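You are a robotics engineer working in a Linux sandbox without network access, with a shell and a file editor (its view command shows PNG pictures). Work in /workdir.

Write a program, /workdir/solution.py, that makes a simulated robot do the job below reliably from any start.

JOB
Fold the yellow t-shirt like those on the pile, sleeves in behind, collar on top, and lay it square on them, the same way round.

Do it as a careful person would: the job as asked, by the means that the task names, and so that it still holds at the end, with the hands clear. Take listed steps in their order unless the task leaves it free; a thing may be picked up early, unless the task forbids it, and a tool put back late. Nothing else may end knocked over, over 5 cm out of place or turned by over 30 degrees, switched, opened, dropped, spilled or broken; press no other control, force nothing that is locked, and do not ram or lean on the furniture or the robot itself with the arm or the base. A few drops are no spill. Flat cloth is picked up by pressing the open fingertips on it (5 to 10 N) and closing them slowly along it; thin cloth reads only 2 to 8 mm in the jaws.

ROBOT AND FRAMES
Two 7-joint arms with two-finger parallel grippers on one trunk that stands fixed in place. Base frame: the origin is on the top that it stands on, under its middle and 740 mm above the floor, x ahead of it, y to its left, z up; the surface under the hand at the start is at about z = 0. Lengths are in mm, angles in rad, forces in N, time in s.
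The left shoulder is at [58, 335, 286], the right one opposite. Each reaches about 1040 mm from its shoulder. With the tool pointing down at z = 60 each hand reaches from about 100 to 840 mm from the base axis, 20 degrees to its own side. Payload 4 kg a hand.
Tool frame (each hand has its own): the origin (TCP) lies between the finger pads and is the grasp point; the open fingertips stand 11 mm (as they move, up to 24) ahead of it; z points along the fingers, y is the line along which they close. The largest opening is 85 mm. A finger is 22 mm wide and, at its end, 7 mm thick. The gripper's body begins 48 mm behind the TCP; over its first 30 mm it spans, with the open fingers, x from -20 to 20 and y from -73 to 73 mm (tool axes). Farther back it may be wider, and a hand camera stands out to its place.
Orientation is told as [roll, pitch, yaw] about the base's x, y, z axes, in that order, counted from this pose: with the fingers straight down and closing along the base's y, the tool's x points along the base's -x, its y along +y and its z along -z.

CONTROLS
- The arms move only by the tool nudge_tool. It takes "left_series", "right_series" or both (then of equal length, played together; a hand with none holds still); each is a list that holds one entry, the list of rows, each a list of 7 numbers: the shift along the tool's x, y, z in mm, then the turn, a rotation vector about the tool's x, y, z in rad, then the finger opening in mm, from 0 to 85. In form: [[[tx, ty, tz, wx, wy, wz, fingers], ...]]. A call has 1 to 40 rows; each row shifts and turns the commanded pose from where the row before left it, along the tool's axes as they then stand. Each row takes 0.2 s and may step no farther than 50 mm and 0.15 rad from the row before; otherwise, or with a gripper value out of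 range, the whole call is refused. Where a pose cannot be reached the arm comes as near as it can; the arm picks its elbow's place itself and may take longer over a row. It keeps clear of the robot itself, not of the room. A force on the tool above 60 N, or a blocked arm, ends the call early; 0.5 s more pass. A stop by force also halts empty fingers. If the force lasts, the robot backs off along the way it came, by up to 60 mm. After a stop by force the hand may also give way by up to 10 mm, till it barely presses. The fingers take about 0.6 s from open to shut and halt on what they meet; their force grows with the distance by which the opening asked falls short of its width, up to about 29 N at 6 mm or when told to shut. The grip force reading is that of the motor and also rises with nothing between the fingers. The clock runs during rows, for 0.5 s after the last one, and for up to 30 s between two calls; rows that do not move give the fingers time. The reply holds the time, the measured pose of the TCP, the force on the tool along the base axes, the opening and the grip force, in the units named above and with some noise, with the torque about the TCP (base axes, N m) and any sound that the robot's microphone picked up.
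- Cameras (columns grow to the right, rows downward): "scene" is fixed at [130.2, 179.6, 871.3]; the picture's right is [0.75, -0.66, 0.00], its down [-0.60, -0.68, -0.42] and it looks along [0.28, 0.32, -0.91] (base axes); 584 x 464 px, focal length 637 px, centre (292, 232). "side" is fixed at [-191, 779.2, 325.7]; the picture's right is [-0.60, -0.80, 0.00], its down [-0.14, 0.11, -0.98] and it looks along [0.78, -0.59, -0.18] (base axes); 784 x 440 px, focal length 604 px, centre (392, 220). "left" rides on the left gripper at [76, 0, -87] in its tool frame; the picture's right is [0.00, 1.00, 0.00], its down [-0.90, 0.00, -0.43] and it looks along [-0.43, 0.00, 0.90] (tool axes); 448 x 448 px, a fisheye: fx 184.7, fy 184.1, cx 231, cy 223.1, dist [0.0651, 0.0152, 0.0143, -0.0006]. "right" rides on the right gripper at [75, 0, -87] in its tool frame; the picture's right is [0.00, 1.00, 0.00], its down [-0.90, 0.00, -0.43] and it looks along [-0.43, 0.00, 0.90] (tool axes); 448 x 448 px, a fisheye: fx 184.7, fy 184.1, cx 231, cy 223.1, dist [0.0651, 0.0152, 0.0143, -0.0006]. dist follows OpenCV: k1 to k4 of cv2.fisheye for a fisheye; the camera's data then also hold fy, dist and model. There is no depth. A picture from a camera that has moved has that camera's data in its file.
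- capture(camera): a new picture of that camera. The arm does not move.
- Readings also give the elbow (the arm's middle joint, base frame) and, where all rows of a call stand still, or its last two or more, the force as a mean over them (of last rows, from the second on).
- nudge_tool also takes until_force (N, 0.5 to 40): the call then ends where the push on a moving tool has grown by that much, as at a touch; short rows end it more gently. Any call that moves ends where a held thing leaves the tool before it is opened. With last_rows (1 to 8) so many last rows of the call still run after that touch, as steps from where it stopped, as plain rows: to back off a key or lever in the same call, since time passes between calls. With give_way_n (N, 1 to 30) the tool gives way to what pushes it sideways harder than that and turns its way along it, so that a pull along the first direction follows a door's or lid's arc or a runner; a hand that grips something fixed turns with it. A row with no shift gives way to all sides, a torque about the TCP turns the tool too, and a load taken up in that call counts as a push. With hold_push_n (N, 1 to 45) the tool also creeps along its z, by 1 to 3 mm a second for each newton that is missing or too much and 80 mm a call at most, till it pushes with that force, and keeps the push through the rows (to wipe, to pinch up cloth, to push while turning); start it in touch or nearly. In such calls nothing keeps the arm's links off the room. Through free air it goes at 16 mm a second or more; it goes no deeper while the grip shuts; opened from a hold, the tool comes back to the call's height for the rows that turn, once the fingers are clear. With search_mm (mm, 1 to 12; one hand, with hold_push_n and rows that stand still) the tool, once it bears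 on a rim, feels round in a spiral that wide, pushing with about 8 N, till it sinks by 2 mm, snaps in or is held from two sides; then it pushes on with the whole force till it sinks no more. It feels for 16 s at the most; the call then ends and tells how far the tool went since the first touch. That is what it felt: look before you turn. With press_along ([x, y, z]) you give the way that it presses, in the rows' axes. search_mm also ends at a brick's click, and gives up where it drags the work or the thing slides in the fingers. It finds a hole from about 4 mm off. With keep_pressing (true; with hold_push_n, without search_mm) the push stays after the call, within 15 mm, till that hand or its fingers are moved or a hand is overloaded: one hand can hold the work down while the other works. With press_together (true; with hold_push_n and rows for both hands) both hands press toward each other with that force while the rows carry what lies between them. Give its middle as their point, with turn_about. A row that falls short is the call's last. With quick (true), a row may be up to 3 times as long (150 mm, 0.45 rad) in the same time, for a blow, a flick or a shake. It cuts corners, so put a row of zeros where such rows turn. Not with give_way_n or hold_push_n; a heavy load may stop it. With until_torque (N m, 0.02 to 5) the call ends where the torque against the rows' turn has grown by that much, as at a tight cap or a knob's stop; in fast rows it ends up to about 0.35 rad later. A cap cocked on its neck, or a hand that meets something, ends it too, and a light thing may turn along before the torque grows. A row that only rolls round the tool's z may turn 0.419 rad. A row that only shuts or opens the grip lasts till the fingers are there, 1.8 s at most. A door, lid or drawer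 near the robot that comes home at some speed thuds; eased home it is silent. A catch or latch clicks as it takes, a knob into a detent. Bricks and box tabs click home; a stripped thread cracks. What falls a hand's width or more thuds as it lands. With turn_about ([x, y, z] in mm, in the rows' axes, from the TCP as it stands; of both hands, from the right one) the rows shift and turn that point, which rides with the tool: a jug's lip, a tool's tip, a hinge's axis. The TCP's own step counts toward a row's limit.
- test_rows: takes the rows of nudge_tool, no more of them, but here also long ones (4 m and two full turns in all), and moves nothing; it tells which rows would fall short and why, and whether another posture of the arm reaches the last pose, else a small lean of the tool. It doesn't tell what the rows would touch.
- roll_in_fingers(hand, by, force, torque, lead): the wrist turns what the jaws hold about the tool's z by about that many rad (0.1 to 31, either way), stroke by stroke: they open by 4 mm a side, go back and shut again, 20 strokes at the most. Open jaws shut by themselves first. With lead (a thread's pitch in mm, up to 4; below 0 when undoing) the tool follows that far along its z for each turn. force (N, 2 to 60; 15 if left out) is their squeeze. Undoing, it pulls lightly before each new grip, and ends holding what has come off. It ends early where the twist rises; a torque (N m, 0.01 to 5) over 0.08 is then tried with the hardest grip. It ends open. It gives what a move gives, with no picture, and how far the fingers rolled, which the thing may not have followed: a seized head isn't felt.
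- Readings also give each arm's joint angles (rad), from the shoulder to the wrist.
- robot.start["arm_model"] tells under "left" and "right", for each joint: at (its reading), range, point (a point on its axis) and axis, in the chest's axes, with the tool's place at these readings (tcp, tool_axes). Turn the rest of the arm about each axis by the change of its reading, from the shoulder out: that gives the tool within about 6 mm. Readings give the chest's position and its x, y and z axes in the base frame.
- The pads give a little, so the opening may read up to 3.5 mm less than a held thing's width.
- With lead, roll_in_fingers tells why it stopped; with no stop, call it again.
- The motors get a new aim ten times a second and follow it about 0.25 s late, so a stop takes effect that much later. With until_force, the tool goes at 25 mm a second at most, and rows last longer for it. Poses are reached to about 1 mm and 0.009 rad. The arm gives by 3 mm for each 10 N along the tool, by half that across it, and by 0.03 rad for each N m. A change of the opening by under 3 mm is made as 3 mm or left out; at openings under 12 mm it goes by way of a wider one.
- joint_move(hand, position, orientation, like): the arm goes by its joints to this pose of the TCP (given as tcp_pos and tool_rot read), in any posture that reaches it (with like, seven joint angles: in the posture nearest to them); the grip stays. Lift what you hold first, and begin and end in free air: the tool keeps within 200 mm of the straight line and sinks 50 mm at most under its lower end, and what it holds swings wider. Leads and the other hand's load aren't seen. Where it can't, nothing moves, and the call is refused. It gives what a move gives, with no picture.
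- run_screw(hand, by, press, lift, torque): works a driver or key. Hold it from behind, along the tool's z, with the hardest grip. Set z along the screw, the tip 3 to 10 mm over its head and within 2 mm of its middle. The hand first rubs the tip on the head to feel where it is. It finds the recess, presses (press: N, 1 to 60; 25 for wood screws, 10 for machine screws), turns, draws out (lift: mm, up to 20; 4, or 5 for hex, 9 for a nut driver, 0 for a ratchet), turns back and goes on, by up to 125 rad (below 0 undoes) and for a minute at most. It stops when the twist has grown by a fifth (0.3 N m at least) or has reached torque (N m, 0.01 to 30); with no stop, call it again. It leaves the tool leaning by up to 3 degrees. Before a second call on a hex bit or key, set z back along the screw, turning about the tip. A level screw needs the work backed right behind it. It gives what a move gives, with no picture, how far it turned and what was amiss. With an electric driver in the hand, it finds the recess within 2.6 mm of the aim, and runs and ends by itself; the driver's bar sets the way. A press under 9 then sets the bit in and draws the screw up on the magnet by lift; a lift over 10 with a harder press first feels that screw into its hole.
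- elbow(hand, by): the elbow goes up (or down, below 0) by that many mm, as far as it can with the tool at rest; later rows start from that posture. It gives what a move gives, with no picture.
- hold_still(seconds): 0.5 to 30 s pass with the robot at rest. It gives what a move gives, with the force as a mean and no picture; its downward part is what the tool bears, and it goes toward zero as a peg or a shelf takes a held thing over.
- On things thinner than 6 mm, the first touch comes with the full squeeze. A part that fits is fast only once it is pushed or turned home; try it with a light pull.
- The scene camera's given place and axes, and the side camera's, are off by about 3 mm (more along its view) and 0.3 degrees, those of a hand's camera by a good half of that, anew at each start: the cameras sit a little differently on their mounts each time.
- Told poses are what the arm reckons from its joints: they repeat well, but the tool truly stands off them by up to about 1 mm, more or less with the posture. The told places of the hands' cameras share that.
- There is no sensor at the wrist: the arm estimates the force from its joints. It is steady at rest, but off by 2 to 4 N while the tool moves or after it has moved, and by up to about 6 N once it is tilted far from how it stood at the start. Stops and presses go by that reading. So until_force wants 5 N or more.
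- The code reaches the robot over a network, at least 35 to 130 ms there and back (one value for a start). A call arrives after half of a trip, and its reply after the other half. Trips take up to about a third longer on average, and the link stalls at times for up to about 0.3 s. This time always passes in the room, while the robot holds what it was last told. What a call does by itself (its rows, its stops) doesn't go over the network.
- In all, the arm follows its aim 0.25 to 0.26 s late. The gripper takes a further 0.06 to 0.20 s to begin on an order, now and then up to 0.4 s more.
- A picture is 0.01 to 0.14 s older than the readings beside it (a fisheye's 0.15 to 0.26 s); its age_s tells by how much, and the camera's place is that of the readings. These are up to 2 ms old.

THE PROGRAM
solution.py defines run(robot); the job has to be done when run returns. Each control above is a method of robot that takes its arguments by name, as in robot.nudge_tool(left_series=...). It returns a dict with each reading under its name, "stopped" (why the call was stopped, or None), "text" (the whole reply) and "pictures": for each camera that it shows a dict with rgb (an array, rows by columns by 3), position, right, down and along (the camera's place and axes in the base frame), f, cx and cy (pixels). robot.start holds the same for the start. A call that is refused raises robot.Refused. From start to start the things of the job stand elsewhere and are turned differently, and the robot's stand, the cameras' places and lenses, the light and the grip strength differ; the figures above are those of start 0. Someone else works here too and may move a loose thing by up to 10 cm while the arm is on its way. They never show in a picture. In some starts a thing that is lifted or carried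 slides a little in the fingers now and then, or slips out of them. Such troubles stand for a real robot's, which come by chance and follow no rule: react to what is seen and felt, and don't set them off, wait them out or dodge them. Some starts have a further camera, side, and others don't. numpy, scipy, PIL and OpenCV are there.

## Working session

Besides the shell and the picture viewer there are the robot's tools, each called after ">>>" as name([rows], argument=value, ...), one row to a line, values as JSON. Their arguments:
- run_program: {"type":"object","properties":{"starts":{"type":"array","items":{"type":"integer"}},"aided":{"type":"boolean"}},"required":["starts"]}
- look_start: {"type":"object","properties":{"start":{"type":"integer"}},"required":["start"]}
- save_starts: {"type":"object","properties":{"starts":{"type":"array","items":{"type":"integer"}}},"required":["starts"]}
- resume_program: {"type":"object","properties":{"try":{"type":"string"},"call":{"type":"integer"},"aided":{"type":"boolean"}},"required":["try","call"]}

Start 0 reads:
time_s: 0.0
left_tcp_pos: [358.8, 550.6, 342.8]
left_tool_rot: [0.0, -0.002, 0.0]
left_ft_force: [0.0, 0.0, 0.0]
left_wrist_torque: [0.0, 0.0, 0.0]
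left_grip_width: 85.2
left_grip_force: 0.0
left_joint angles: [-0.286, 0.143, 0.417, 1.597, -0.059, 1.412, -2.431]
left_elbow: [119.0, 353.0, 702.0]
right_tcp_pos: [370.6, 65.2, 336.1]
right_tool_rot: [0.0, 0.0, 0.0]
right_ft_force: [0.0, 0.0, 0.0]
right_wrist_torque: [0.0, 0.0, 0.0]
right_grip_width: 85.2
right_grip_force: 0.0
right_joint angles: [0.913, 0.464, 0.019, 1.159, -0.009, 1.518, 2.246]
right_elbow: [179.0, -184.0, 662.0]
chest position: [-0.1, 0.1, 285.8]
chest axes: [[1.0, -0.0002, 0.0], [0.0002, 1.0, 0.0], [0.0, 0.0, 1.0]]
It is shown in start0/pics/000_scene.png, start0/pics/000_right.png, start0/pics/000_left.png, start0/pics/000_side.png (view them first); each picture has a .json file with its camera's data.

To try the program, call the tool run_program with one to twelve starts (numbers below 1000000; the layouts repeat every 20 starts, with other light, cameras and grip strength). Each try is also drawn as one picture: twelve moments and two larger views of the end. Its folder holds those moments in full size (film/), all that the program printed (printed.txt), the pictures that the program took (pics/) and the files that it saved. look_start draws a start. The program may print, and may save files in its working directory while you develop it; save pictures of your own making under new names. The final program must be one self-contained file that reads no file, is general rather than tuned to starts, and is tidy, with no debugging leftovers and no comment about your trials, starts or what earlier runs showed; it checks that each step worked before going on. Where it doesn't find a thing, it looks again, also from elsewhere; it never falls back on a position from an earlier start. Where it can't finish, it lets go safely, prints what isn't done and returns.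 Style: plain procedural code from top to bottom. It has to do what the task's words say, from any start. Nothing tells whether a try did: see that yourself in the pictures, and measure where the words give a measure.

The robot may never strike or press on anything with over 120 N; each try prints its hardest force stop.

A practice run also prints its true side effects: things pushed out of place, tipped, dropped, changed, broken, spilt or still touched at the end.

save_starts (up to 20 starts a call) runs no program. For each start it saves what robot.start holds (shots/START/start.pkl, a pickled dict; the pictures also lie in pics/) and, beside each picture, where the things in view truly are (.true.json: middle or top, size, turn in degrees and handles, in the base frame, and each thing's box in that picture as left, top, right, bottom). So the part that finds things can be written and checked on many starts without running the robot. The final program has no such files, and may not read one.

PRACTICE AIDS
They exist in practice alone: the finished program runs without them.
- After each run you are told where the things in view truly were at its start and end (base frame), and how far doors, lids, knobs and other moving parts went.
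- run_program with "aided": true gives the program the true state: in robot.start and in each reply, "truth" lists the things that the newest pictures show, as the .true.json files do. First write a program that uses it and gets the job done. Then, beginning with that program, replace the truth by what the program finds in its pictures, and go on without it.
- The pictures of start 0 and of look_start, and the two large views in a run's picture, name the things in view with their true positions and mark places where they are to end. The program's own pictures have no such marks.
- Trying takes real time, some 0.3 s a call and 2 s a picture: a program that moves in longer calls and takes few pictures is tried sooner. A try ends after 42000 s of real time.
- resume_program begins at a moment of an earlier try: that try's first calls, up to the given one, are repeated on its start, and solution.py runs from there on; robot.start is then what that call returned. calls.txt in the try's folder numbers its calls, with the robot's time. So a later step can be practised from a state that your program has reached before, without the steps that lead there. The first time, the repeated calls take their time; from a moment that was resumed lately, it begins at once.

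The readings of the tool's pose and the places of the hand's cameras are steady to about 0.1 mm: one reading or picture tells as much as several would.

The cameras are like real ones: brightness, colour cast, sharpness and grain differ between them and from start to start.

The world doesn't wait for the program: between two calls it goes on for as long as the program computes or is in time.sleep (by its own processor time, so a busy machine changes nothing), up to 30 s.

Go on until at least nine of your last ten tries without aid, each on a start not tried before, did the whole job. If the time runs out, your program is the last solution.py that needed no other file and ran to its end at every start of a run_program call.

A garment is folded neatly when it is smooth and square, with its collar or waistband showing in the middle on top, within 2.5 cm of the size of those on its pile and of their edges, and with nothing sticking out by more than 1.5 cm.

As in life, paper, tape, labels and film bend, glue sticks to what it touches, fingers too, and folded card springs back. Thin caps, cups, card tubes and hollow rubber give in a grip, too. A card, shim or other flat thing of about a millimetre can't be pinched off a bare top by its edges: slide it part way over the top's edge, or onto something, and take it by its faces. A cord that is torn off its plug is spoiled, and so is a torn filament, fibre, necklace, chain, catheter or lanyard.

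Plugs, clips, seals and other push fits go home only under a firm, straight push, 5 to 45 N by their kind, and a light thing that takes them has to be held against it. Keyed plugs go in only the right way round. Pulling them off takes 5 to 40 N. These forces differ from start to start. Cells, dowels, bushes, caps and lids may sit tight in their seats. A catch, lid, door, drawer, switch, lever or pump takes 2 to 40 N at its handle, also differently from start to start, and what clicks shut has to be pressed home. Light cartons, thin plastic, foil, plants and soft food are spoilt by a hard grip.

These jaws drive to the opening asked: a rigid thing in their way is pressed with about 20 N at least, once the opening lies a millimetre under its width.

```bash
cd /workdir; ls -laR . | head -50; cat start0/pics/*.json; nproc; free -g
```

```text
.:
total 16
drwxr-xr-x  4 agent agent 4096 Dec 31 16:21 .
drwxr-xr-x 22 root  root  4096 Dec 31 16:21 ..
drwxr-xr-x  2 agent agent 4096 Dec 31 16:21 pics
drwxr-xr-x  3 agent agent 4096 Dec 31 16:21 start0

./pics:
total 8
drwxr-xr-x 2 agent agent 4096 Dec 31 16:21 .
drwxr-xr-x 4 agent agent 4096 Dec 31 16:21 ..

./start0:
total 12
drwxr-xr-x 3 agent agent 4096 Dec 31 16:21 .
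drwxr-xr-x 4 agent agent 4096 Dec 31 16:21 ..
drwxr-xr-x 2 agent agent 4096 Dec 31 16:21 pics

./start0/pics:
total 1312
drwxr-xr-x 2 agent agent   4096 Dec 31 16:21 .
drwxr-xr-x 3 agent agent   4096 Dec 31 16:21 ..
-rw-r--r-- 1 agent agent    268 Jan  1  1970 000_left.json
-rw-r--r-- 1 agent agent 256535 Jan  1  1970 000_left.png
-rw-r--r-- 1 agent agent    267 Jan  1  1970 000_right.json
-rw-r--r-- 1 agent agent 231590 Jan  1  1970 000_right.png
-rw-r--r-- 1 agent agent    194 Jan  1  1970 000_scene.json
-rw-r--r-- 1 agent agent 361781 Jan  1  1970 000_scene.png
-rw-r--r-- 1 agent agent    197 Jan  1  1970 000_side.json
-rw-r--r-- 1 agent agent 461770 Jan  1  1970 000_side.png
{"position": [282.7, 551.0, 429.1], "right": [0.0004, 1.0, 0.0003], "down": [0.9017, -0.0004, 0.4322], "along": [0.4322, 0.0001, -0.9017], "f": 184.7, "cx": 231.0, "cy": 223.1, "fy": 184.1, "dist": [0.0651, 0.0152, 0.0143, -0.0006], "model": "fisheye", "age_s": 0.204}{"position": [295.7, 64.9, 424.3], "right": [0.0002, 1.0, 0.0003], "down": [0.9022, -0.0004, 0.4314], "along": [0.4314, 0.0002, -0.9022], "f": 184.7, "cx": 231.0, "cy": 223.1, "fy": 184.1, "dist": [0.0651, 0.0152, 0.0143, -0.0006], "model": "fisheye", "age_s": 0.201}{"position": [130.2, 179.6, 871.3], "right": [0.7527, -0.6584, 0.0], "down": [-0.5968, -0.6823, -0.4223], "along": [0.278, 0.3178, -0.9065], "f": 637.4, "cx": 292.0, "cy": 232.0, "age_s": 0.029}{"position": [-191.0, 779.2, 325.7], "right": [-0.6042, -0.7968, 0.0], "down": [-0.1449, 0.1099, -0.9833], "along": [0.7835, -0.5941, -0.1819], "f": 604.4, "cx": 392.0, "cy": 220.0, "age_s": 0.029}2
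               total        used        free      shared  buff/cache   available
Mem:               3           0           3           0           0           3
Swap:              0           0           0
```

View /workdir/start0/pics/000_scene.png

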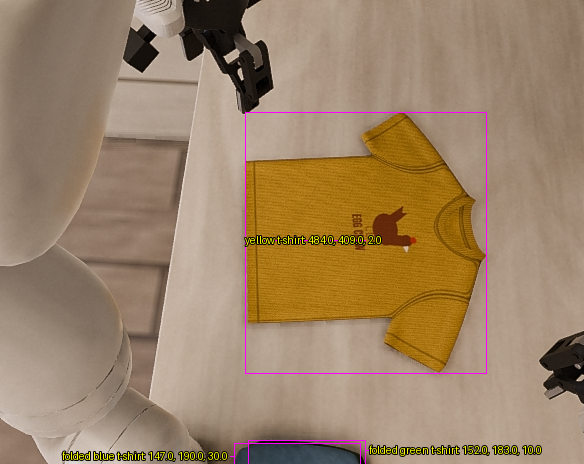

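View /workdir/start0/pics/000_side.png

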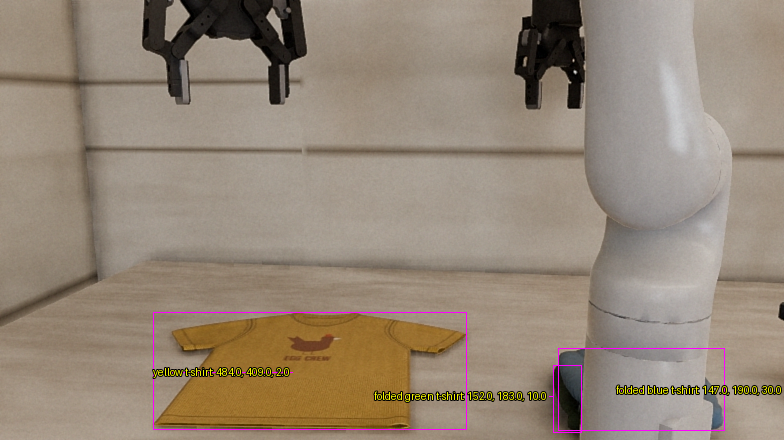

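View /workdir/start0/pics/000_left.png

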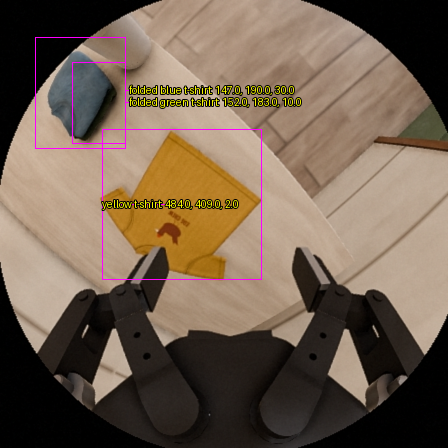

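View /workdir/start0/pics/000_right.png

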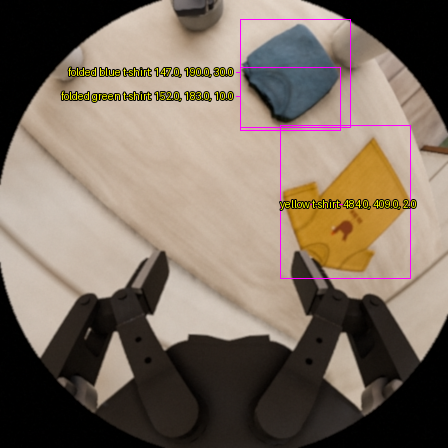

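>>> save_starts(starts=[0,1,2,3,4,5,6,7,8,9,10,11,12,13,14,15,16,17,18,19])

```text
shots/0: start.pkl, pics/000_scene.true.json, pics/000_right.true.json, pics/000_left.true.json, pics/000_side.true.json
shots/1: start.pkl, pics/000_scene.true.json, pics/000_right.true.json, pics/000_left.true.json, pics/000_side.true.json
shots/2: start.pkl, pics/000_scene.true.json, pics/000_right.true.json, pics/000_left.true.json, pics/000_side.true.json
shots/3: start.pkl, pics/000_scene.true.json, pics/000_right.true.json, pics/000_left.true.json, pics/000_side.true.json
shots/4: start.pkl, pics/000_scene.true.json, pics/000_right.true.json, pics/000_left.true.json, pics/000_side.true.json
shots/5: start.pkl, pics/000_scene.true.json, pics/000_right.true.json, pics/000_left.true.json, pics/000_side.true.json
shots/6: start.pkl, pics/000_scene.true.json, pics/000_right.true.json, pics/000_left.true.json, pics/000_side.true.json
shots/7: start.pkl, pics/000_scene.true.json, pics/000_right.true.json, pics/000_left.true.json, pics/000_side.true.json
shots/8: start.pkl, pics/000_scene.true.json, pics/000_right.true.json, pics/000_left.true.json, pics/000_side.true.json
shots/9: start.pkl, pics/000_scene.true.json, pics/000_right.true.json, pics/000_left.true.json, pics/000_side.true.json
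shots/10: start.pkl, pics/000_scene.true.json, pics/000_right.true.json, pics/000_left.true.json, pics/000_side.true.json
shots/11: start.pkl, pics/000_scene.true.json, pics/000_right.true.json, pics/000_left.true.json, pics/000_side.true.json
shots/12: start.pkl, pics/000_scene.true.json, pics/000_right.true.json, pics/000_left.true.json, pics/000_side.true.json
shots/13: start.pkl, pics/000_scene.true.json, pics/000_right.true.json, pics/000_left.true.json, pics/000_side.true.json
shots/14: start.pkl, pics/000_scene.true.json, pics/000_right.true.json, pics/000_left.true.json, pics/000_side.true.json
shots/15: start.pkl, pics/000_scene.true.json, pics/000_right.true.json, pics/000_left.true.json, pics/000_side.true.json
shots/16: start.pkl, pics/000_scene.true.json, pics/000_right.true.json, pics/000_left.true.json, pics/000_side.true.json
shots/17: start.pkl, pics/000_scene.true.json, pics/000_right.true.json, pics/000_left.true.json, pics/000_side.true.json
shots/18: start.pkl, pics/000_scene.true.json, pics/000_right.true.json, pics/000_left.true.json, pics/000_side.true.json
shots/19: start.pkl, pics/000_scene.true.json, pics/000_right.true.json, pics/000_left.true.json, pics/000_side.true.json
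```

```bash
cd /workdir; ls shots/0 shots/0/pics; cat shots/0/pics/000_scene.true.json; echo; python3 -c "
import pickle, numpy as np
s=pickle.load(open('shots/0/start.pkl','rb'))
for k,v in s.items():
    if k=='pictures':
        for c,p in v.items(): print(c,{a:(b if a!='rgb' else b.shape) for a,b in p.items()})
    else: print(k,v)
"; python3 --version; python3 -c "import cv2,scipy,numpy;print(cv2.__version__,scipy.__version__,numpy.__version__)"; pip list 2>/dev/null
```

```text
shots/0:
pics
start.pkl

shots/0/pics:
000_left.json
000_left.png
000_left.true.json
000_right.json
000_right.png
000_right.true.json
000_scene.json
000_scene.png
000_scene.true.json
000_side.json
000_side.png
000_side.true.json
{"time_s": 0.0, "things": [{"name": "yellow t-shirt", "centre": [484.0, 409.0, 2.0], "corners": [[426.0, 627.0, 2.0], [258.0, 417.0, 4.0], [422.0, 191.0, 3.0], [683.0, 517.0, 3.0]], "top_z": 9.0, "own_corners": [[426.0, 627.0, 2.0], [258.0, 417.0, 4.0], [422.0, 191.0, 3.0], [683.0, 517.0, 3.0]], "lies_open": 1.0, "neck": [610.0, 308.0, 2.0], "box": [245, 112, 486, 373]}, {"name": "folded blue t-shirt", "centre": [147.0, 190.0, 30.0], "size": [163.0, 178.0, 20.0], "yaw": -140.0, "tilt": 0, "foot_top_z": [20.0, 40.0], "box": [234, 443, 360, 464]}, {"name": "folded green t-shirt", "centre": [152.0, 183.0, 10.0], "size": [163.0, 178.0, 20.0], "yaw": -143.0, "tilt": 0, "foot_top_z": [-2.0, 22.0], "box": [248, 440, 365, 464]}]}
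stopped None
text time_s: 0.0
left_tcp_pos: [358.8, 550.6, 342.8]
left_tool_rot: [0.0, -0.002, 0.0]
left_ft_force: [0.0, 0.0, 0.0]
left_wrist_torque: [0.0, 0.0, 0.0]
left_grip_width: 85.2
left_grip_force: 0.0
left_joint angles: [-0.286, 0.143, 0.417, 1.597, -0.059, 1.412, -2.431]
left_elbow: [119.0, 353.0, 702.0]
right_tcp_pos: [370.6, 65.2, 336.1]
right_tool_rot: [0.0, 0.0, 0.0]
right_ft_force: [0.0, 0.0, 0.0]
right_wrist_torque: [0.0, 0.0, 0.0]
right_grip_width: 85.2
right_grip_force: 0.0
right_joint angles: [0.913, 0.464, 0.019, 1.159, -0.009, 1.518, 2.246]
right_elbow: [179.0, -184.0, 662.0]
chest position: [-0.1, 0.1, 285.8]
chest axes: [[1.0, -0.0002, 0.0], [0.0002, 1.0, 0.0], [0.0, 0.0, 1.0]]
time_s 0.0
left_tcp_pos [358.8, 550.6, 342.8]
left_tool_rot [0.0, -0.002, 0.0]
left_ft_force [0.0, 0.0, 0.0]
left_wrist_torque [0.0, 0.0, 0.0]
left_grip_width 85.2
left_grip_force 0.0
left_joint angles [-0.286, 0.143, 0.417, 1.597, -0.059, 1.412, -2.431]
left_elbow [119.0, 353.0, 702.0]
right_tcp_pos [370.6, 65.2, 336.1]
right_tool_rot [0.0, 0.0, 0.0]
right_ft_force [0.0, 0.0, 0.0]
right_wrist_torque [0.0, 0.0, 0.0]
right_grip_width 85.2
right_grip_force 0.0
right_joint angles [0.913, 0.464, 0.019, 1.159, -0.009, 1.518, 2.246]
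right_elbow [179.0, -184.0, 662.0]
chest position [-0.1, 0.1, 285.8]
chest axes [[1.0, -0.0002, 0.0], [0.0002, 1.0, 0.0], [0.0, 0.0, 1.0]]
scene {'position': array([130.2, 179.6, 871.3]), 'right': array([ 0.7527, -0.6584,  0.    ]), 'down': array([-0.5968, -0.6823, -0.4223]), 'along': array([ 0.278 ,  0.3178, -0.9065]), 'f': 637.4, 'cx': 292.0, 'cy': 232.0, 'age_s': 0.029, 'rgb': (464, 584, 3)}
right {'position': array([295.7,  64.9, 424.3]), 'right': array([2.e-04, 1.e+00, 3.e-04]), 'down': array([ 9.022e-01, -4.000e-04,  4.314e-01]), 'along': array([ 4.314e-01,  2.000e-04, -9.022e-01]), 'f': 184.7, 'cx': 231.0, 'cy': 223.1, 'fy': 184.1, 'dist': array([ 0.0651,  0.0152,  0.0143, -0.0006]), 'model': 'fisheye', 'age_s': 0.201, 'rgb': (448, 448, 3)}
left {'position': array([282.7, 551. , 429.1]), 'right': array([4.e-04, 1.e+00, 3.e-04]), 'down': array([ 9.017e-01, -4.000e-04,  4.322e-01]), 'along': array([ 4.322e-01,  1.000e-04, -9.017e-01]), 'f': 184.7, 'cx': 231.0, 'cy': 223.1, 'fy': 184.1, 'dist': array([ 0.0651,  0.0152,  0.0143, -0.0006]), 'model': 'fisheye', 'age_s': 0.204, 'rgb': (448, 448, 3)}
side {'position': array([-191. ,  779.2,  325.7]), 'right': array([-0.6042, -0.7968,  0.    ]), 'down': array([-0.1449,  0.1099, -0.9833]), 'along': array([ 0.7835, -0.5941, -0.1819]), 'f': 604.4, 'cx': 392.0, 'cy': 220.0, 'age_s': 0.029, 'rgb': (440, 784, 3)}
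arm_model {'left': {'at': [-0.28693, 0.14364, 0.41713, 1.5968, -0.05934, 1.41215, -2.43194], 'range': [[-3.05433, 3.05433], [-2.19911, 2.19911], [-3.05433, 3.05433], [0.03491, 2.53073], [-3.05433, 3.05433], [-2.04204, 2.04204], [-3.05433, 3.05433]], 'point': [[60.0, 330.0, -128.3], [58.5, 335.2, 0.0], [85.6, 349.8, 208.2], [118.5, 353.5, 416.1], [278.8, 482.7, 383.1], [358.3, 550.7, 366.5], [358.7, 550.6, 199.0]], 'axis': [[0.0, 0.0, -1.0], [-0.283, 0.9591, 0.0], [0.1373, 0.0405, 0.9897], [-0.6433, 0.7634, 0.058], [0.7494, 0.6433, -0.1566], [-0.6514, 0.7587, -0.0006], [0.0015, 0.0005, -1.0]], 'slides': [False, False, False, False, False, False, False], 'tcp': [358.9, 550.7, 57.0], 'tool_axes': [[-1.0, 0.0002, -0.0015], [0.0002, 1.0, 0.0005], [0.0015, 0.0005, -1.0]]}, 'right': {'at': [0.91333, 0.46373, 0.01937, 1.15942, -0.00873, 1.51791, 2.24606], 'range': [[-3.05433, 3.05433], [-2.19911, 2.19911], [-3.05433, 3.05433], [0.03491, 2.53073], [-3.05433, 3.05433], [-2.04204, 2.04204], [-3.05433, 3.05433]], 'point': [[60.0, -330.0, -128.3], [64.3, -333.3, 0.0], [126.8, -262.7, 188.2], [179.3, -184.2, 376.3], [304.5, -17.8, 365.4], [370.4, 64.9, 359.8], [370.4, 65.1, 192.4]], 'axis': [[0.0, 0.0, 1.0], [-0.7915, 0.6111, 0.0], [-0.2733, -0.354, -0.8944], [-0.7808, 0.6247, -0.0086], [-0.6242, -0.7795, 0.0522], [-0.7806, 0.6251, 0.0001], [-0.0003, -0.0006, 1.0]], 'slides': [False, False, False, False, False, False, False], 'tcp': [370.4, 65.2, 50.3], 'tool_axes': [[-1.0, -0.0001, -0.0003], [-0.0001, 1.0, 0.0006], [0.0003, 0.0006, -1.0]]}}
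Python 3.13.15
4.12.0 1.16.1 2.3.5
```

```bash
cd /workdir; cat > summ.py <<'E'
import pickle, json, numpy as np, glob, cv2
for i in range(20):
    s=pickle.load(open(f'shots/{i}/start.pkl','rb'))
    T={}
    for f in glob.glob(f'shots/{i}/pics/*.true.json'):
        for t in json.load(open(f))['things']: T[t['name']]=t
    print('---',i,list(s['pictures']), s['left_tcp_pos'], s['right_tcp_pos'], s['left_tool_rot'],s['right_tool_rot'], s['chest position'], s['pictures']['scene']['position'])
    for n,t in T.items():
        t=dict(t); t.pop('box'); t.pop('name'); t.pop('corners',None)
        print('  ',n,t)
E
python3 summ.py
python3 - <<'E'
import pickle,cv2,numpy as np
for cam in ['scene','left','right']:
  for part in range(2):
    ims=[]
    for i in range(part*10,part*10+10):
        s=pickle.load(open(f'/workdir/shots/{i}/start.pkl','rb'))
        im=s['pictures'][cam]['rgb'][:,:,::-1].copy()
        im=cv2.resize(im,(400,int(400*im.shape[0]/im.shape[1])) if cam!='scene' else (400,318),interpolation=cv2.INTER_AREA)
        cv2.putText(im,str(i),(5,25),0,0.9,(0,0,255),2)
        ims.append(im)
    ims+= [np.zeros_like(ims[0])]*2
    cv2.imwrite(f'/workdir/pics/m_{cam}{part}.png',np.vstack([np.hstack(ims[r*4:r*4+4]) for r in range(3)]))
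E
```

```text
--- 0 ['scene', 'right', 'left', 'side'] [358.8, 550.6, 342.8] [370.6, 65.2, 336.1] [0.0, -0.002, 0.0] [0.0, 0.0, 0.0] [-0.1, 0.1, 285.8] [130.2 179.6 871.3]
   yellow t-shirt {'centre': [484.0, 409.0, 2.0], 'top_z': 9.0, 'own_corners': [[426.0, 627.0, 2.0], [258.0, 417.0, 4.0], [422.0, 191.0, 3.0], [683.0, 517.0, 3.0]], 'lies_open': 1.0, 'neck': [610.0, 308.0, 2.0]}
   folded blue t-shirt {'centre': [147.0, 190.0, 30.0], 'size': [163.0, 178.0, 20.0], 'yaw': -140.0, 'tilt': 0, 'foot_top_z': [20.0, 40.0]}
   folded green t-shirt {'centre': [152.0, 183.0, 10.0], 'size': [163.0, 178.0, 20.0], 'yaw': -143.0, 'tilt': 0, 'foot_top_z': [-2.0, 22.0]}
--- 1 ['scene', 'right', 'left', 'side'] [415.4, 588.0, 291.1] [368.2, 73.5, 287.8] [0.0, 0.0, 0.002] [-0.002, 0.0, 0.002] [-0.1, 0.1, 285.6] [651.8 248.3 862.9]
   yellow t-shirt {'centre': [390.0, 419.0, 2.0], 'top_z': 9.0, 'own_corners': [[319.0, 634.0, 2.0], [164.0, 414.0, 4.0], [342.0, 198.0, 3.0], [582.0, 540.0, 3.0]], 'lies_open': 1.0, 'neck': [522.0, 327.0, 2.0]}
   folded blue t-shirt {'centre': [155.0, 129.0, 30.0], 'size': [163.0, 178.0, 20.0], 'yaw': -116.0, 'tilt': 0, 'foot_top_z': [20.0, 40.0]}
   folded green t-shirt {'centre': [168.0, 133.0, 10.0], 'size': [163.0, 178.0, 20.0], 'yaw': -119.0, 'tilt': 0, 'foot_top_z': [-2.0, 22.0]}
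--- 2 ['scene', 'right', 'left', 'side'] [463.5, 560.3, 311.8] [370.6, 65.1, 302.3] [0.0, 0.0, 0.0] [0.0, 0.0, -0.002] [0.1, -0.1, 285.8] [620.9 228.2 884.2]
   yellow t-shirt {'centre': [367.0, 437.0, 2.0], 'top_z': 9.0, 'own_corners': [[364.0, 663.0, 2.0], [150.0, 501.0, 4.0], [254.0, 241.0, 3.0], [587.0, 493.0, 3.0]], 'lies_open': 1.0, 'neck': [464.0, 309.0, 2.0]}
   folded blue t-shirt {'centre': [160.0, 120.0, 30.0], 'size': [163.0, 178.0, 20.0], 'yaw': -112.0, 'tilt': 0, 'foot_top_z': [20.0, 40.0]}
   folded green t-shirt {'centre': [172.0, 124.0, 10.0], 'size': [163.0, 178.0, 20.0], 'yaw': -114.0, 'tilt': 0, 'foot_top_z': [-2.0, 22.0]}
--- 3 ['scene', 'right', 'left', 'side'] [375.3, -30.4, 274.2] [428.1, -457.9, 259.2] [0.0, 0.0, 0.0] [0.0, 0.0, 0.002] [-0.0, 0.0, 285.8] [ 620.5 -270.1  849.1]
   yellow t-shirt {'centre': [495.0, -416.0, 2.0], 'top_z': 9.0, 'own_corners': [[717.0, -375.0, 2.0], [520.0, -191.0, 4.0], [282.0, -338.0, 3.0], [588.0, -623.0, 3.0]], 'lies_open': 1.0, 'neck': [385.0, -534.0, 2.0]}
   folded blue t-shirt {'centre': [269.0, -84.0, 30.0], 'size': [163.0, 178.0, 20.0], 'yaw': 113.0, 'tilt': 0, 'foot_top_z': [20.0, 40.0]}Traceback (most recent call last):
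  File "/workdir/summ.py", line 9, in <module>
    t=dict(t); t.pop('box'); t.pop('name'); t.pop('corners',None)
               ~~~~~^^^^^^^
KeyError: 'box'
```

```bash
cd /workdir; sed -i "s/t.pop('box')/t.pop('box',None)/" summ.py; python3 summ.py | sed "s/'tilt': 0, //; s/'lies_open': 1.0, //; s/\.0,/,/g; s/\.0\]/]/g"
```

```text
--- 0 ['scene', 'right', 'left', 'side'] [358.8, 550.6, 342.8] [370.6, 65.2, 336.1] [0, -0.002, 0] [0, 0, 0] [-0.1, 0.1, 285.8] [130.2 179.6 871.3]
   yellow t-shirt {'centre': [484, 409, 2], 'top_z': 9, 'own_corners': [[426, 627, 2], [258, 417, 4], [422, 191, 3], [683, 517, 3]], 'neck': [610, 308, 2]}
   folded blue t-shirt {'centre': [147, 190, 30], 'size': [163, 178, 20], 'yaw': -140, 'foot_top_z': [20, 40]}
   folded green t-shirt {'centre': [152, 183, 10], 'size': [163, 178, 20], 'yaw': -143, 'foot_top_z': [-2, 22]}
--- 1 ['scene', 'right', 'left', 'side'] [415.4, 588, 291.1] [368.2, 73.5, 287.8] [0, 0, 0.002] [-0.002, 0, 0.002] [-0.1, 0.1, 285.6] [651.8 248.3 862.9]
   yellow t-shirt {'centre': [390, 419, 2], 'top_z': 9, 'own_corners': [[319, 634, 2], [164, 414, 4], [342, 198, 3], [582, 540, 3]], 'neck': [522, 327, 2]}
   folded blue t-shirt {'centre': [155, 129, 30], 'size': [163, 178, 20], 'yaw': -116, 'foot_top_z': [20, 40]}
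   folded green t-shirt {'centre': [168, 133, 10], 'size': [163, 178, 20], 'yaw': -119, 'foot_top_z': [-2, 22]}
--- 2 ['scene', 'right', 'left', 'side'] [463.5, 560.3, 311.8] [370.6, 65.1, 302.3] [0, 0, 0] [0, 0, -0.002] [0.1, -0.1, 285.8] [620.9 228.2 884.2]
   yellow t-shirt {'centre': [367, 437, 2], 'top_z': 9, 'own_corners': [[364, 663, 2], [150, 501, 4], [254, 241, 3], [587, 493, 3]], 'neck': [464, 309, 2]}
   folded blue t-shirt {'centre': [160, 120, 30], 'size': [163, 178, 20], 'yaw': -112, 'foot_top_z': [20, 40]}
   folded green t-shirt {'centre': [172, 124, 10], 'size': [163, 178, 20], 'yaw': -114, 'foot_top_z': [-2, 22]}
--- 3 ['scene', 'right', 'left', 'side'] [375.3, -30.4, 274.2] [428.1, -457.9, 259.2] [0, 0, 0] [0, 0, 0.002] [-0, 0, 285.8] [ 620.5 -270.1  849.1]
   yellow t-shirt {'centre': [495, -416, 2], 'top_z': 9, 'own_corners': [[717, -375, 2], [520, -191, 4], [282, -338, 3], [588, -623, 3]], 'neck': [385, -534, 2]}
   folded blue t-shirt {'centre': [269, -84, 30], 'size': [163, 178, 20], 'yaw': 113, 'foot_top_z': [20, 40]}
   folded green t-shirt {'centre': [260, -87, 10], 'size': [163, 178, 20], 'yaw': 110, 'foot_top_z': [-2, 22]}
--- 4 ['scene', 'right', 'left', 'side'] [451, -89.6, 287.2] [401.1, -526.1, 282.4] [0, 0, 0.002] [0, 0, 0.002] [-0.2, -0.2, 285.8] [ 307.9 -188.   886.2]
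   yellow t-shirt {'centre': [447, -359, 2], 'top_z': 9, 'own_corners': [[673, -337, 2], [493, -137, 4], [242, -262, 3], [522, -573, 3]], 'neck': [327, -466, 2]}
   folded blue t-shirt {'centre': [185, -73, 30], 'size': [163, 178, 20], 'yaw': 144, 'foot_top_z': [20, 40]}
   folded green t-shirt {'centre': [185, -86, 10], 'size': [163, 178, 20], 'yaw': 141, 'foot_top_z': [-2, 22]}
--- 5 ['scene', 'right', 'left', 'side'] [423.3, 624.3, 257.9] [373.1, 51.3, 336.5] [0, 0, -0.002] [0.002, 0, -0.002] [-0, 0, 285.9] [ 757.1  249.5 1244. ]
   yellow t-shirt {'centre': [468, 392, 2], 'top_z': 9, 'own_corners': [[424, 614, 2], [243, 415, 4], [392, 179, 3], [674, 488, 3]], 'neck': [587, 284, 2]}
   folded blue t-shirt {'centre': [211, 119, 30], 'size': [163, 178, 20], 'yaw': -168, 'foot_top_z': [20, 40]}
   folded green t-shirt {'centre': [217, 114, 10], 'size': [163, 178, 20], 'yaw': -171, 'foot_top_z': [-2, 22]}
--- 6 ['scene', 'right', 'left', 'side'] [538.6, -72.2, 311.2] [346.1, -523.4, 241.1] [0, 0, 0] [0, 0, 0] [0.1, -0, 285.9] [ 101.  -262.2  874. ]
   yellow t-shirt {'centre': [471, -297, 2], 'top_z': 9, 'own_corners': [[693, -252, 2], [493, -72, 4], [257, -222, 3], [567, -502, 3]], 'neck': [363, -417, 2]}
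   folded blue t-shirt {'centre': [242, -6, 30], 'size': [163, 178, 20], 'yaw': 112, 'foot_top_z': [20, 40]}
   folded green t-shirt {'centre': [233, -9, 10], 'size': [163, 178, 20], 'yaw': 110, 'foot_top_z': [-2, 22]}
--- 7 ['scene', 'right', 'left', 'side'] [376.5, 585.4, 341.6] [372.6, 52.5, 337.9] [0.002, 0.003, -0.002] [0, 0.002, -0.002] [-0.1, -0.1, 285.9] [292.1 290.2 939. ]
   yellow t-shirt {'centre': [390, 462, 2], 'top_z': 9, 'own_corners': [[324, 679, 2], [164, 463, 4], [335, 242, 3], [585, 578, 3]], 'neck': [519, 366, 2]}
   folded blue t-shirt {'centre': [137, 107, 30], 'size': [163, 178, 20], 'yaw': -136, 'foot_top_z': [20, 40]}
   folded green t-shirt {'centre': [144, 102, 10], 'size': [163, 178, 20], 'yaw': -138, 'foot_top_z': [-2, 22]}
--- 8 ['scene', 'right', 'left', 'side'] [466.5, 590.3, 262.2] [375.1, 37.5, 289.2] [0, 0, 0] [0, 0, -0.002] [0.1, -0, 285.8] [461.  347.4 927.1]
   yellow t-shirt {'centre': [480, 410, 2], 'top_z': 9, 'own_corners': [[472, 636, 2], [262, 469, 4], [371, 211, 3], [698, 472, 3]], 'neck': [580, 284, 2]}
   folded blue t-shirt {'centre': [178, 178, 30], 'size': [163, 178, 20], 'yaw': -167, 'foot_top_z': [20, 40]}
   folded green t-shirt {'centre': [184, 172, 10], 'size': [163, 178, 20], 'yaw': -169, 'foot_top_z': [-2, 22]}
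--- 9 ['scene', 'right', 'left', 'side'] [463.1, 487.8, 249.8] [374.5, 40.8, 266.8] [0, 0, -0.003] [0, -0.002, 0] [-0.1, -0.1, 285.7] [151.  155.6 828.8]
   yellow t-shirt {'centre': [396, 449, 2], 'top_z': 9, 'own_corners': [[309, 658, 2], [170, 427, 4], [363, 224, 3], [578, 583, 3]], 'neck': [534, 366, 2]}
   folded blue t-shirt {'centre': [141, 140, 30], 'size': [163, 178, 20], 'yaw': -130, 'foot_top_z': [20, 40]}
   folded green t-shirt {'centre': [152, 138, 10], 'size': [163, 178, 20], 'yaw': -133, 'foot_top_z': [-2, 22]}
--- 10 ['scene', 'right', 'left', 'side'] [420.2, 623.2, 314.6] [372.2, 54.6, 337.9] [0, 0, 0] [0.002, 0, 0] [0, 0.1, 285.8] [553.1 160.7 929.5]
   yellow t-shirt {'centre': [398, 374, 2], 'top_z': 9, 'own_corners': [[434, 597, 2], [195, 473, 4], [253, 199, 3], [624, 392, 3]], 'neck': [473, 231, 2]}
   folded blue t-shirt {'centre': [108, 130, 30], 'size': [163, 178, 20], 'yaw': -142, 'foot_top_z': [20, 40]}
   folded green t-shirt {'centre': [112, 122, 10], 'size': [163, 178, 20], 'yaw': -144, 'foot_top_z': [-2, 22]}
--- 11 ['scene', 'right', 'left', 'side'] [373.4, -47.6, 327.2] [455.4, -597.9, 242.4] [0, 0, 0] [0.002, 0, 0] [-0, 0, 285.6] [ 379.7 -189.7  970.3]
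   yellow t-shirt {'centre': [372, -219, 2], 'top_z': 9, 'own_corners': [[588, -150, 2], [369, 8, 4], [151, -167, 3], [490, -412, 3]], 'neck': [278, -349, 2]}
   folded blue t-shirt {'centre': [199, 93, 30], 'size': [163, 178, 20], 'yaw': 129, 'foot_top_z': [20, 40]}
   folded green t-shirt {'centre': [191, 89, 10], 'size': [163, 178, 20], 'yaw': 126, 'foot_top_z': [-2, 22]}
--- 12 ['scene', 'right', 'left', 'side'] [421, 625.4, 341.6] [375.1, 15.2, 272.9] [-0.002, 0, 0] [0, 0, 0] [-0.1, 0, 285.9] [334.  326.8 972.3]
   yellow t-shirt {'centre': [405, 433, 2], 'top_z': 9, 'own_corners': [[412, 659, 2], [191, 505, 4], [283, 241, 3], [627, 480, 3]], 'neck': [497, 300, 2]}
   folded blue t-shirt {'centre': [180, 107, 30], 'size': [163, 178, 20], 'yaw': -166, 'foot_top_z': [20, 40]}
   folded green t-shirt {'centre': [185, 101, 10], 'size': [163, 178, 20], 'yaw': -169, 'foot_top_z': [-2, 22]}
--- 13 ['scene', 'right', 'left', 'side'] [542.5, -11.7, 297.1] [496.2, -566, 234.4] [0.002, 0.002, 0] [0, 0, 0] [0.1, -0, 285.6] [ 425.1 -315.6  957.2]
   yellow t-shirt {'centre': [457, -274, 2], 'top_z': 9, 'own_corners': [[682, -251, 2], [501, -52, 4], [252, -178, 3], [533, -487, 3]], 'neck': [338, -382, 2]}
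   folded blue t-shirt {'centre': [250, 57, 30], 'size': [163, 178, 20], 'yaw': 132, 'foot_top_z': [20, 40]}
   folded green t-shirt {'centre': [244, 51, 10], 'size': [163, 178, 20], 'yaw': 130, 'foot_top_z': [-2, 22]}
--- 14 ['scene', 'right', 'left', 'side'] [543.5, 11.6, 304.4] [492.7, -568.6, 266.7] [0, 0, 0.002] [0, 0, 0.002] [-0.1, 0.1, 285.7] [ 292.2 -306.5 1031.9]
   yellow t-shirt {'centre': [303, -176, 2], 'top_z': 9, 'own_corners': [[529, -178, 2], [371, 40, 4], [109, -58, 3], [354, -397, 3]], 'neck': [172, -270, 2]}
--- 15 ['scene', 'right', 'left', 'side'] [543.6, -15.9, 303.4] [422.2, -508.6, 289.6] [0, 0, 0.002] [0, 0, 0.002] [0.1, 0.1, 285.6] [ 831.5 -240.1 1221.9]
   yellow t-shirt {'centre': [457, -314, 2], 'top_z': 9, 'own_corners': [[679, -270, 2], [480, -89, 4], [244, -238, 3], [553, -519, 3]], 'neck': [349, -433, 2]}
   folded blue t-shirt {'centre': [224, -10, 30], 'size': [163, 178, 20], 'yaw': 126, 'foot_top_z': [20, 40]}
   folded green t-shirt {'centre': [215, -12, 10], 'size': [163, 178, 20], 'yaw': 123, 'foot_top_z': [-2, 22]}
--- 16 ['scene', 'right', 'left', 'side'] [456.1, 530.7, 291.6] [375.9, 18.8, 236.8] [0, 0, 0] [0, 0, 0] [-0.1, 0.1, 285.6] [625.5 379.3 864.1]
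   yellow t-shirt {'centre': [353, 476, 2], 'top_z': 9, 'own_corners': [[313, 699, 2], [128, 503, 4], [273, 264, 3], [560, 568, 3]], 'neck': [470, 366, 2]}
   folded blue t-shirt {'centre': [141, 123, 30], 'size': [163, 178, 20], 'yaw': -116, 'foot_top_z': [20, 40]}
   folded green t-shirt {'centre': [154, 127, 10], 'size': [163, 178, 20], 'yaw': -119, 'foot_top_z': [-2, 22]}
--- 17 ['scene', 'right', 'left', 'side'] [426.8, 563.5, 256.5] [372.8, 50.6, 234.8] [0, -0.002, 0] [0, 0, 0] [0, -0.1, 286] [675.  352.1 840.3]
   yellow t-shirt {'centre': [411, 402, 2], 'top_z': 9, 'own_corners': [[401, 628, 2], [192, 458, 4], [304, 202, 3], [629, 465, 3]], 'neck': [512, 277, 2]}
   folded blue t-shirt {'centre': [184, 82, 30], 'size': [163, 178, 20], 'yaw': -99, 'foot_top_z': [20, 40]}
   folded green t-shirt {'centre': [190, 85, 10], 'size': [163, 178, 20], 'yaw': -102, 'foot_top_z': [-2, 22]}
--- 18 ['scene', 'right', 'left', 'side'] [452.7, -79.5, 330.5] [435.1, -451.5, 257.2] [0, 0, 0] [0, 0, 0] [-0.1, -0.2, 285.7] [ 690.2 -210.6  814. ]
   yellow t-shirt {'centre': [555, -351, 2], 'top_z': 9, 'own_corners': [[780, -320, 2], [592, -128, 4], [347, -263, 3], [639, -562, 3]], 'neck': [440, -463, 2]}
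   folded blue t-shirt {'centre': [249, -65, 30], 'size': [163, 178, 20], 'yaw': 157, 'foot_top_z': [20, 40]}
   folded green t-shirt {'centre': [253, -78, 10], 'size': [163, 178, 20], 'yaw': 154, 'foot_top_z': [-2, 22]}
--- 19 ['scene', 'right', 'left', 'side'] [421.3, 623.4, 317.7] [376.1, 0.5, 267.4] [0, 0, 0] [-0.001, 0, 0] [0, 0, 285.9] [326.7 293.9 965.9]
   yellow t-shirt {'centre': [432, 446, 2], 'top_z': 9, 'own_corners': [[391, 669, 2], [207, 473, 4], [353, 234, 3], [639, 539, 3]], 'neck': [549, 336, 2]}
   folded blue t-shirt {'centre': [199, 165, 30], 'size': [163, 178, 20], 'yaw': -119, 'foot_top_z': [20, 40]}
   folded green t-shirt {'centre': [213, 168, 10], 'size': [163, 178, 20], 'yaw': -122, 'foot_top_z': [-2, 22]}
```

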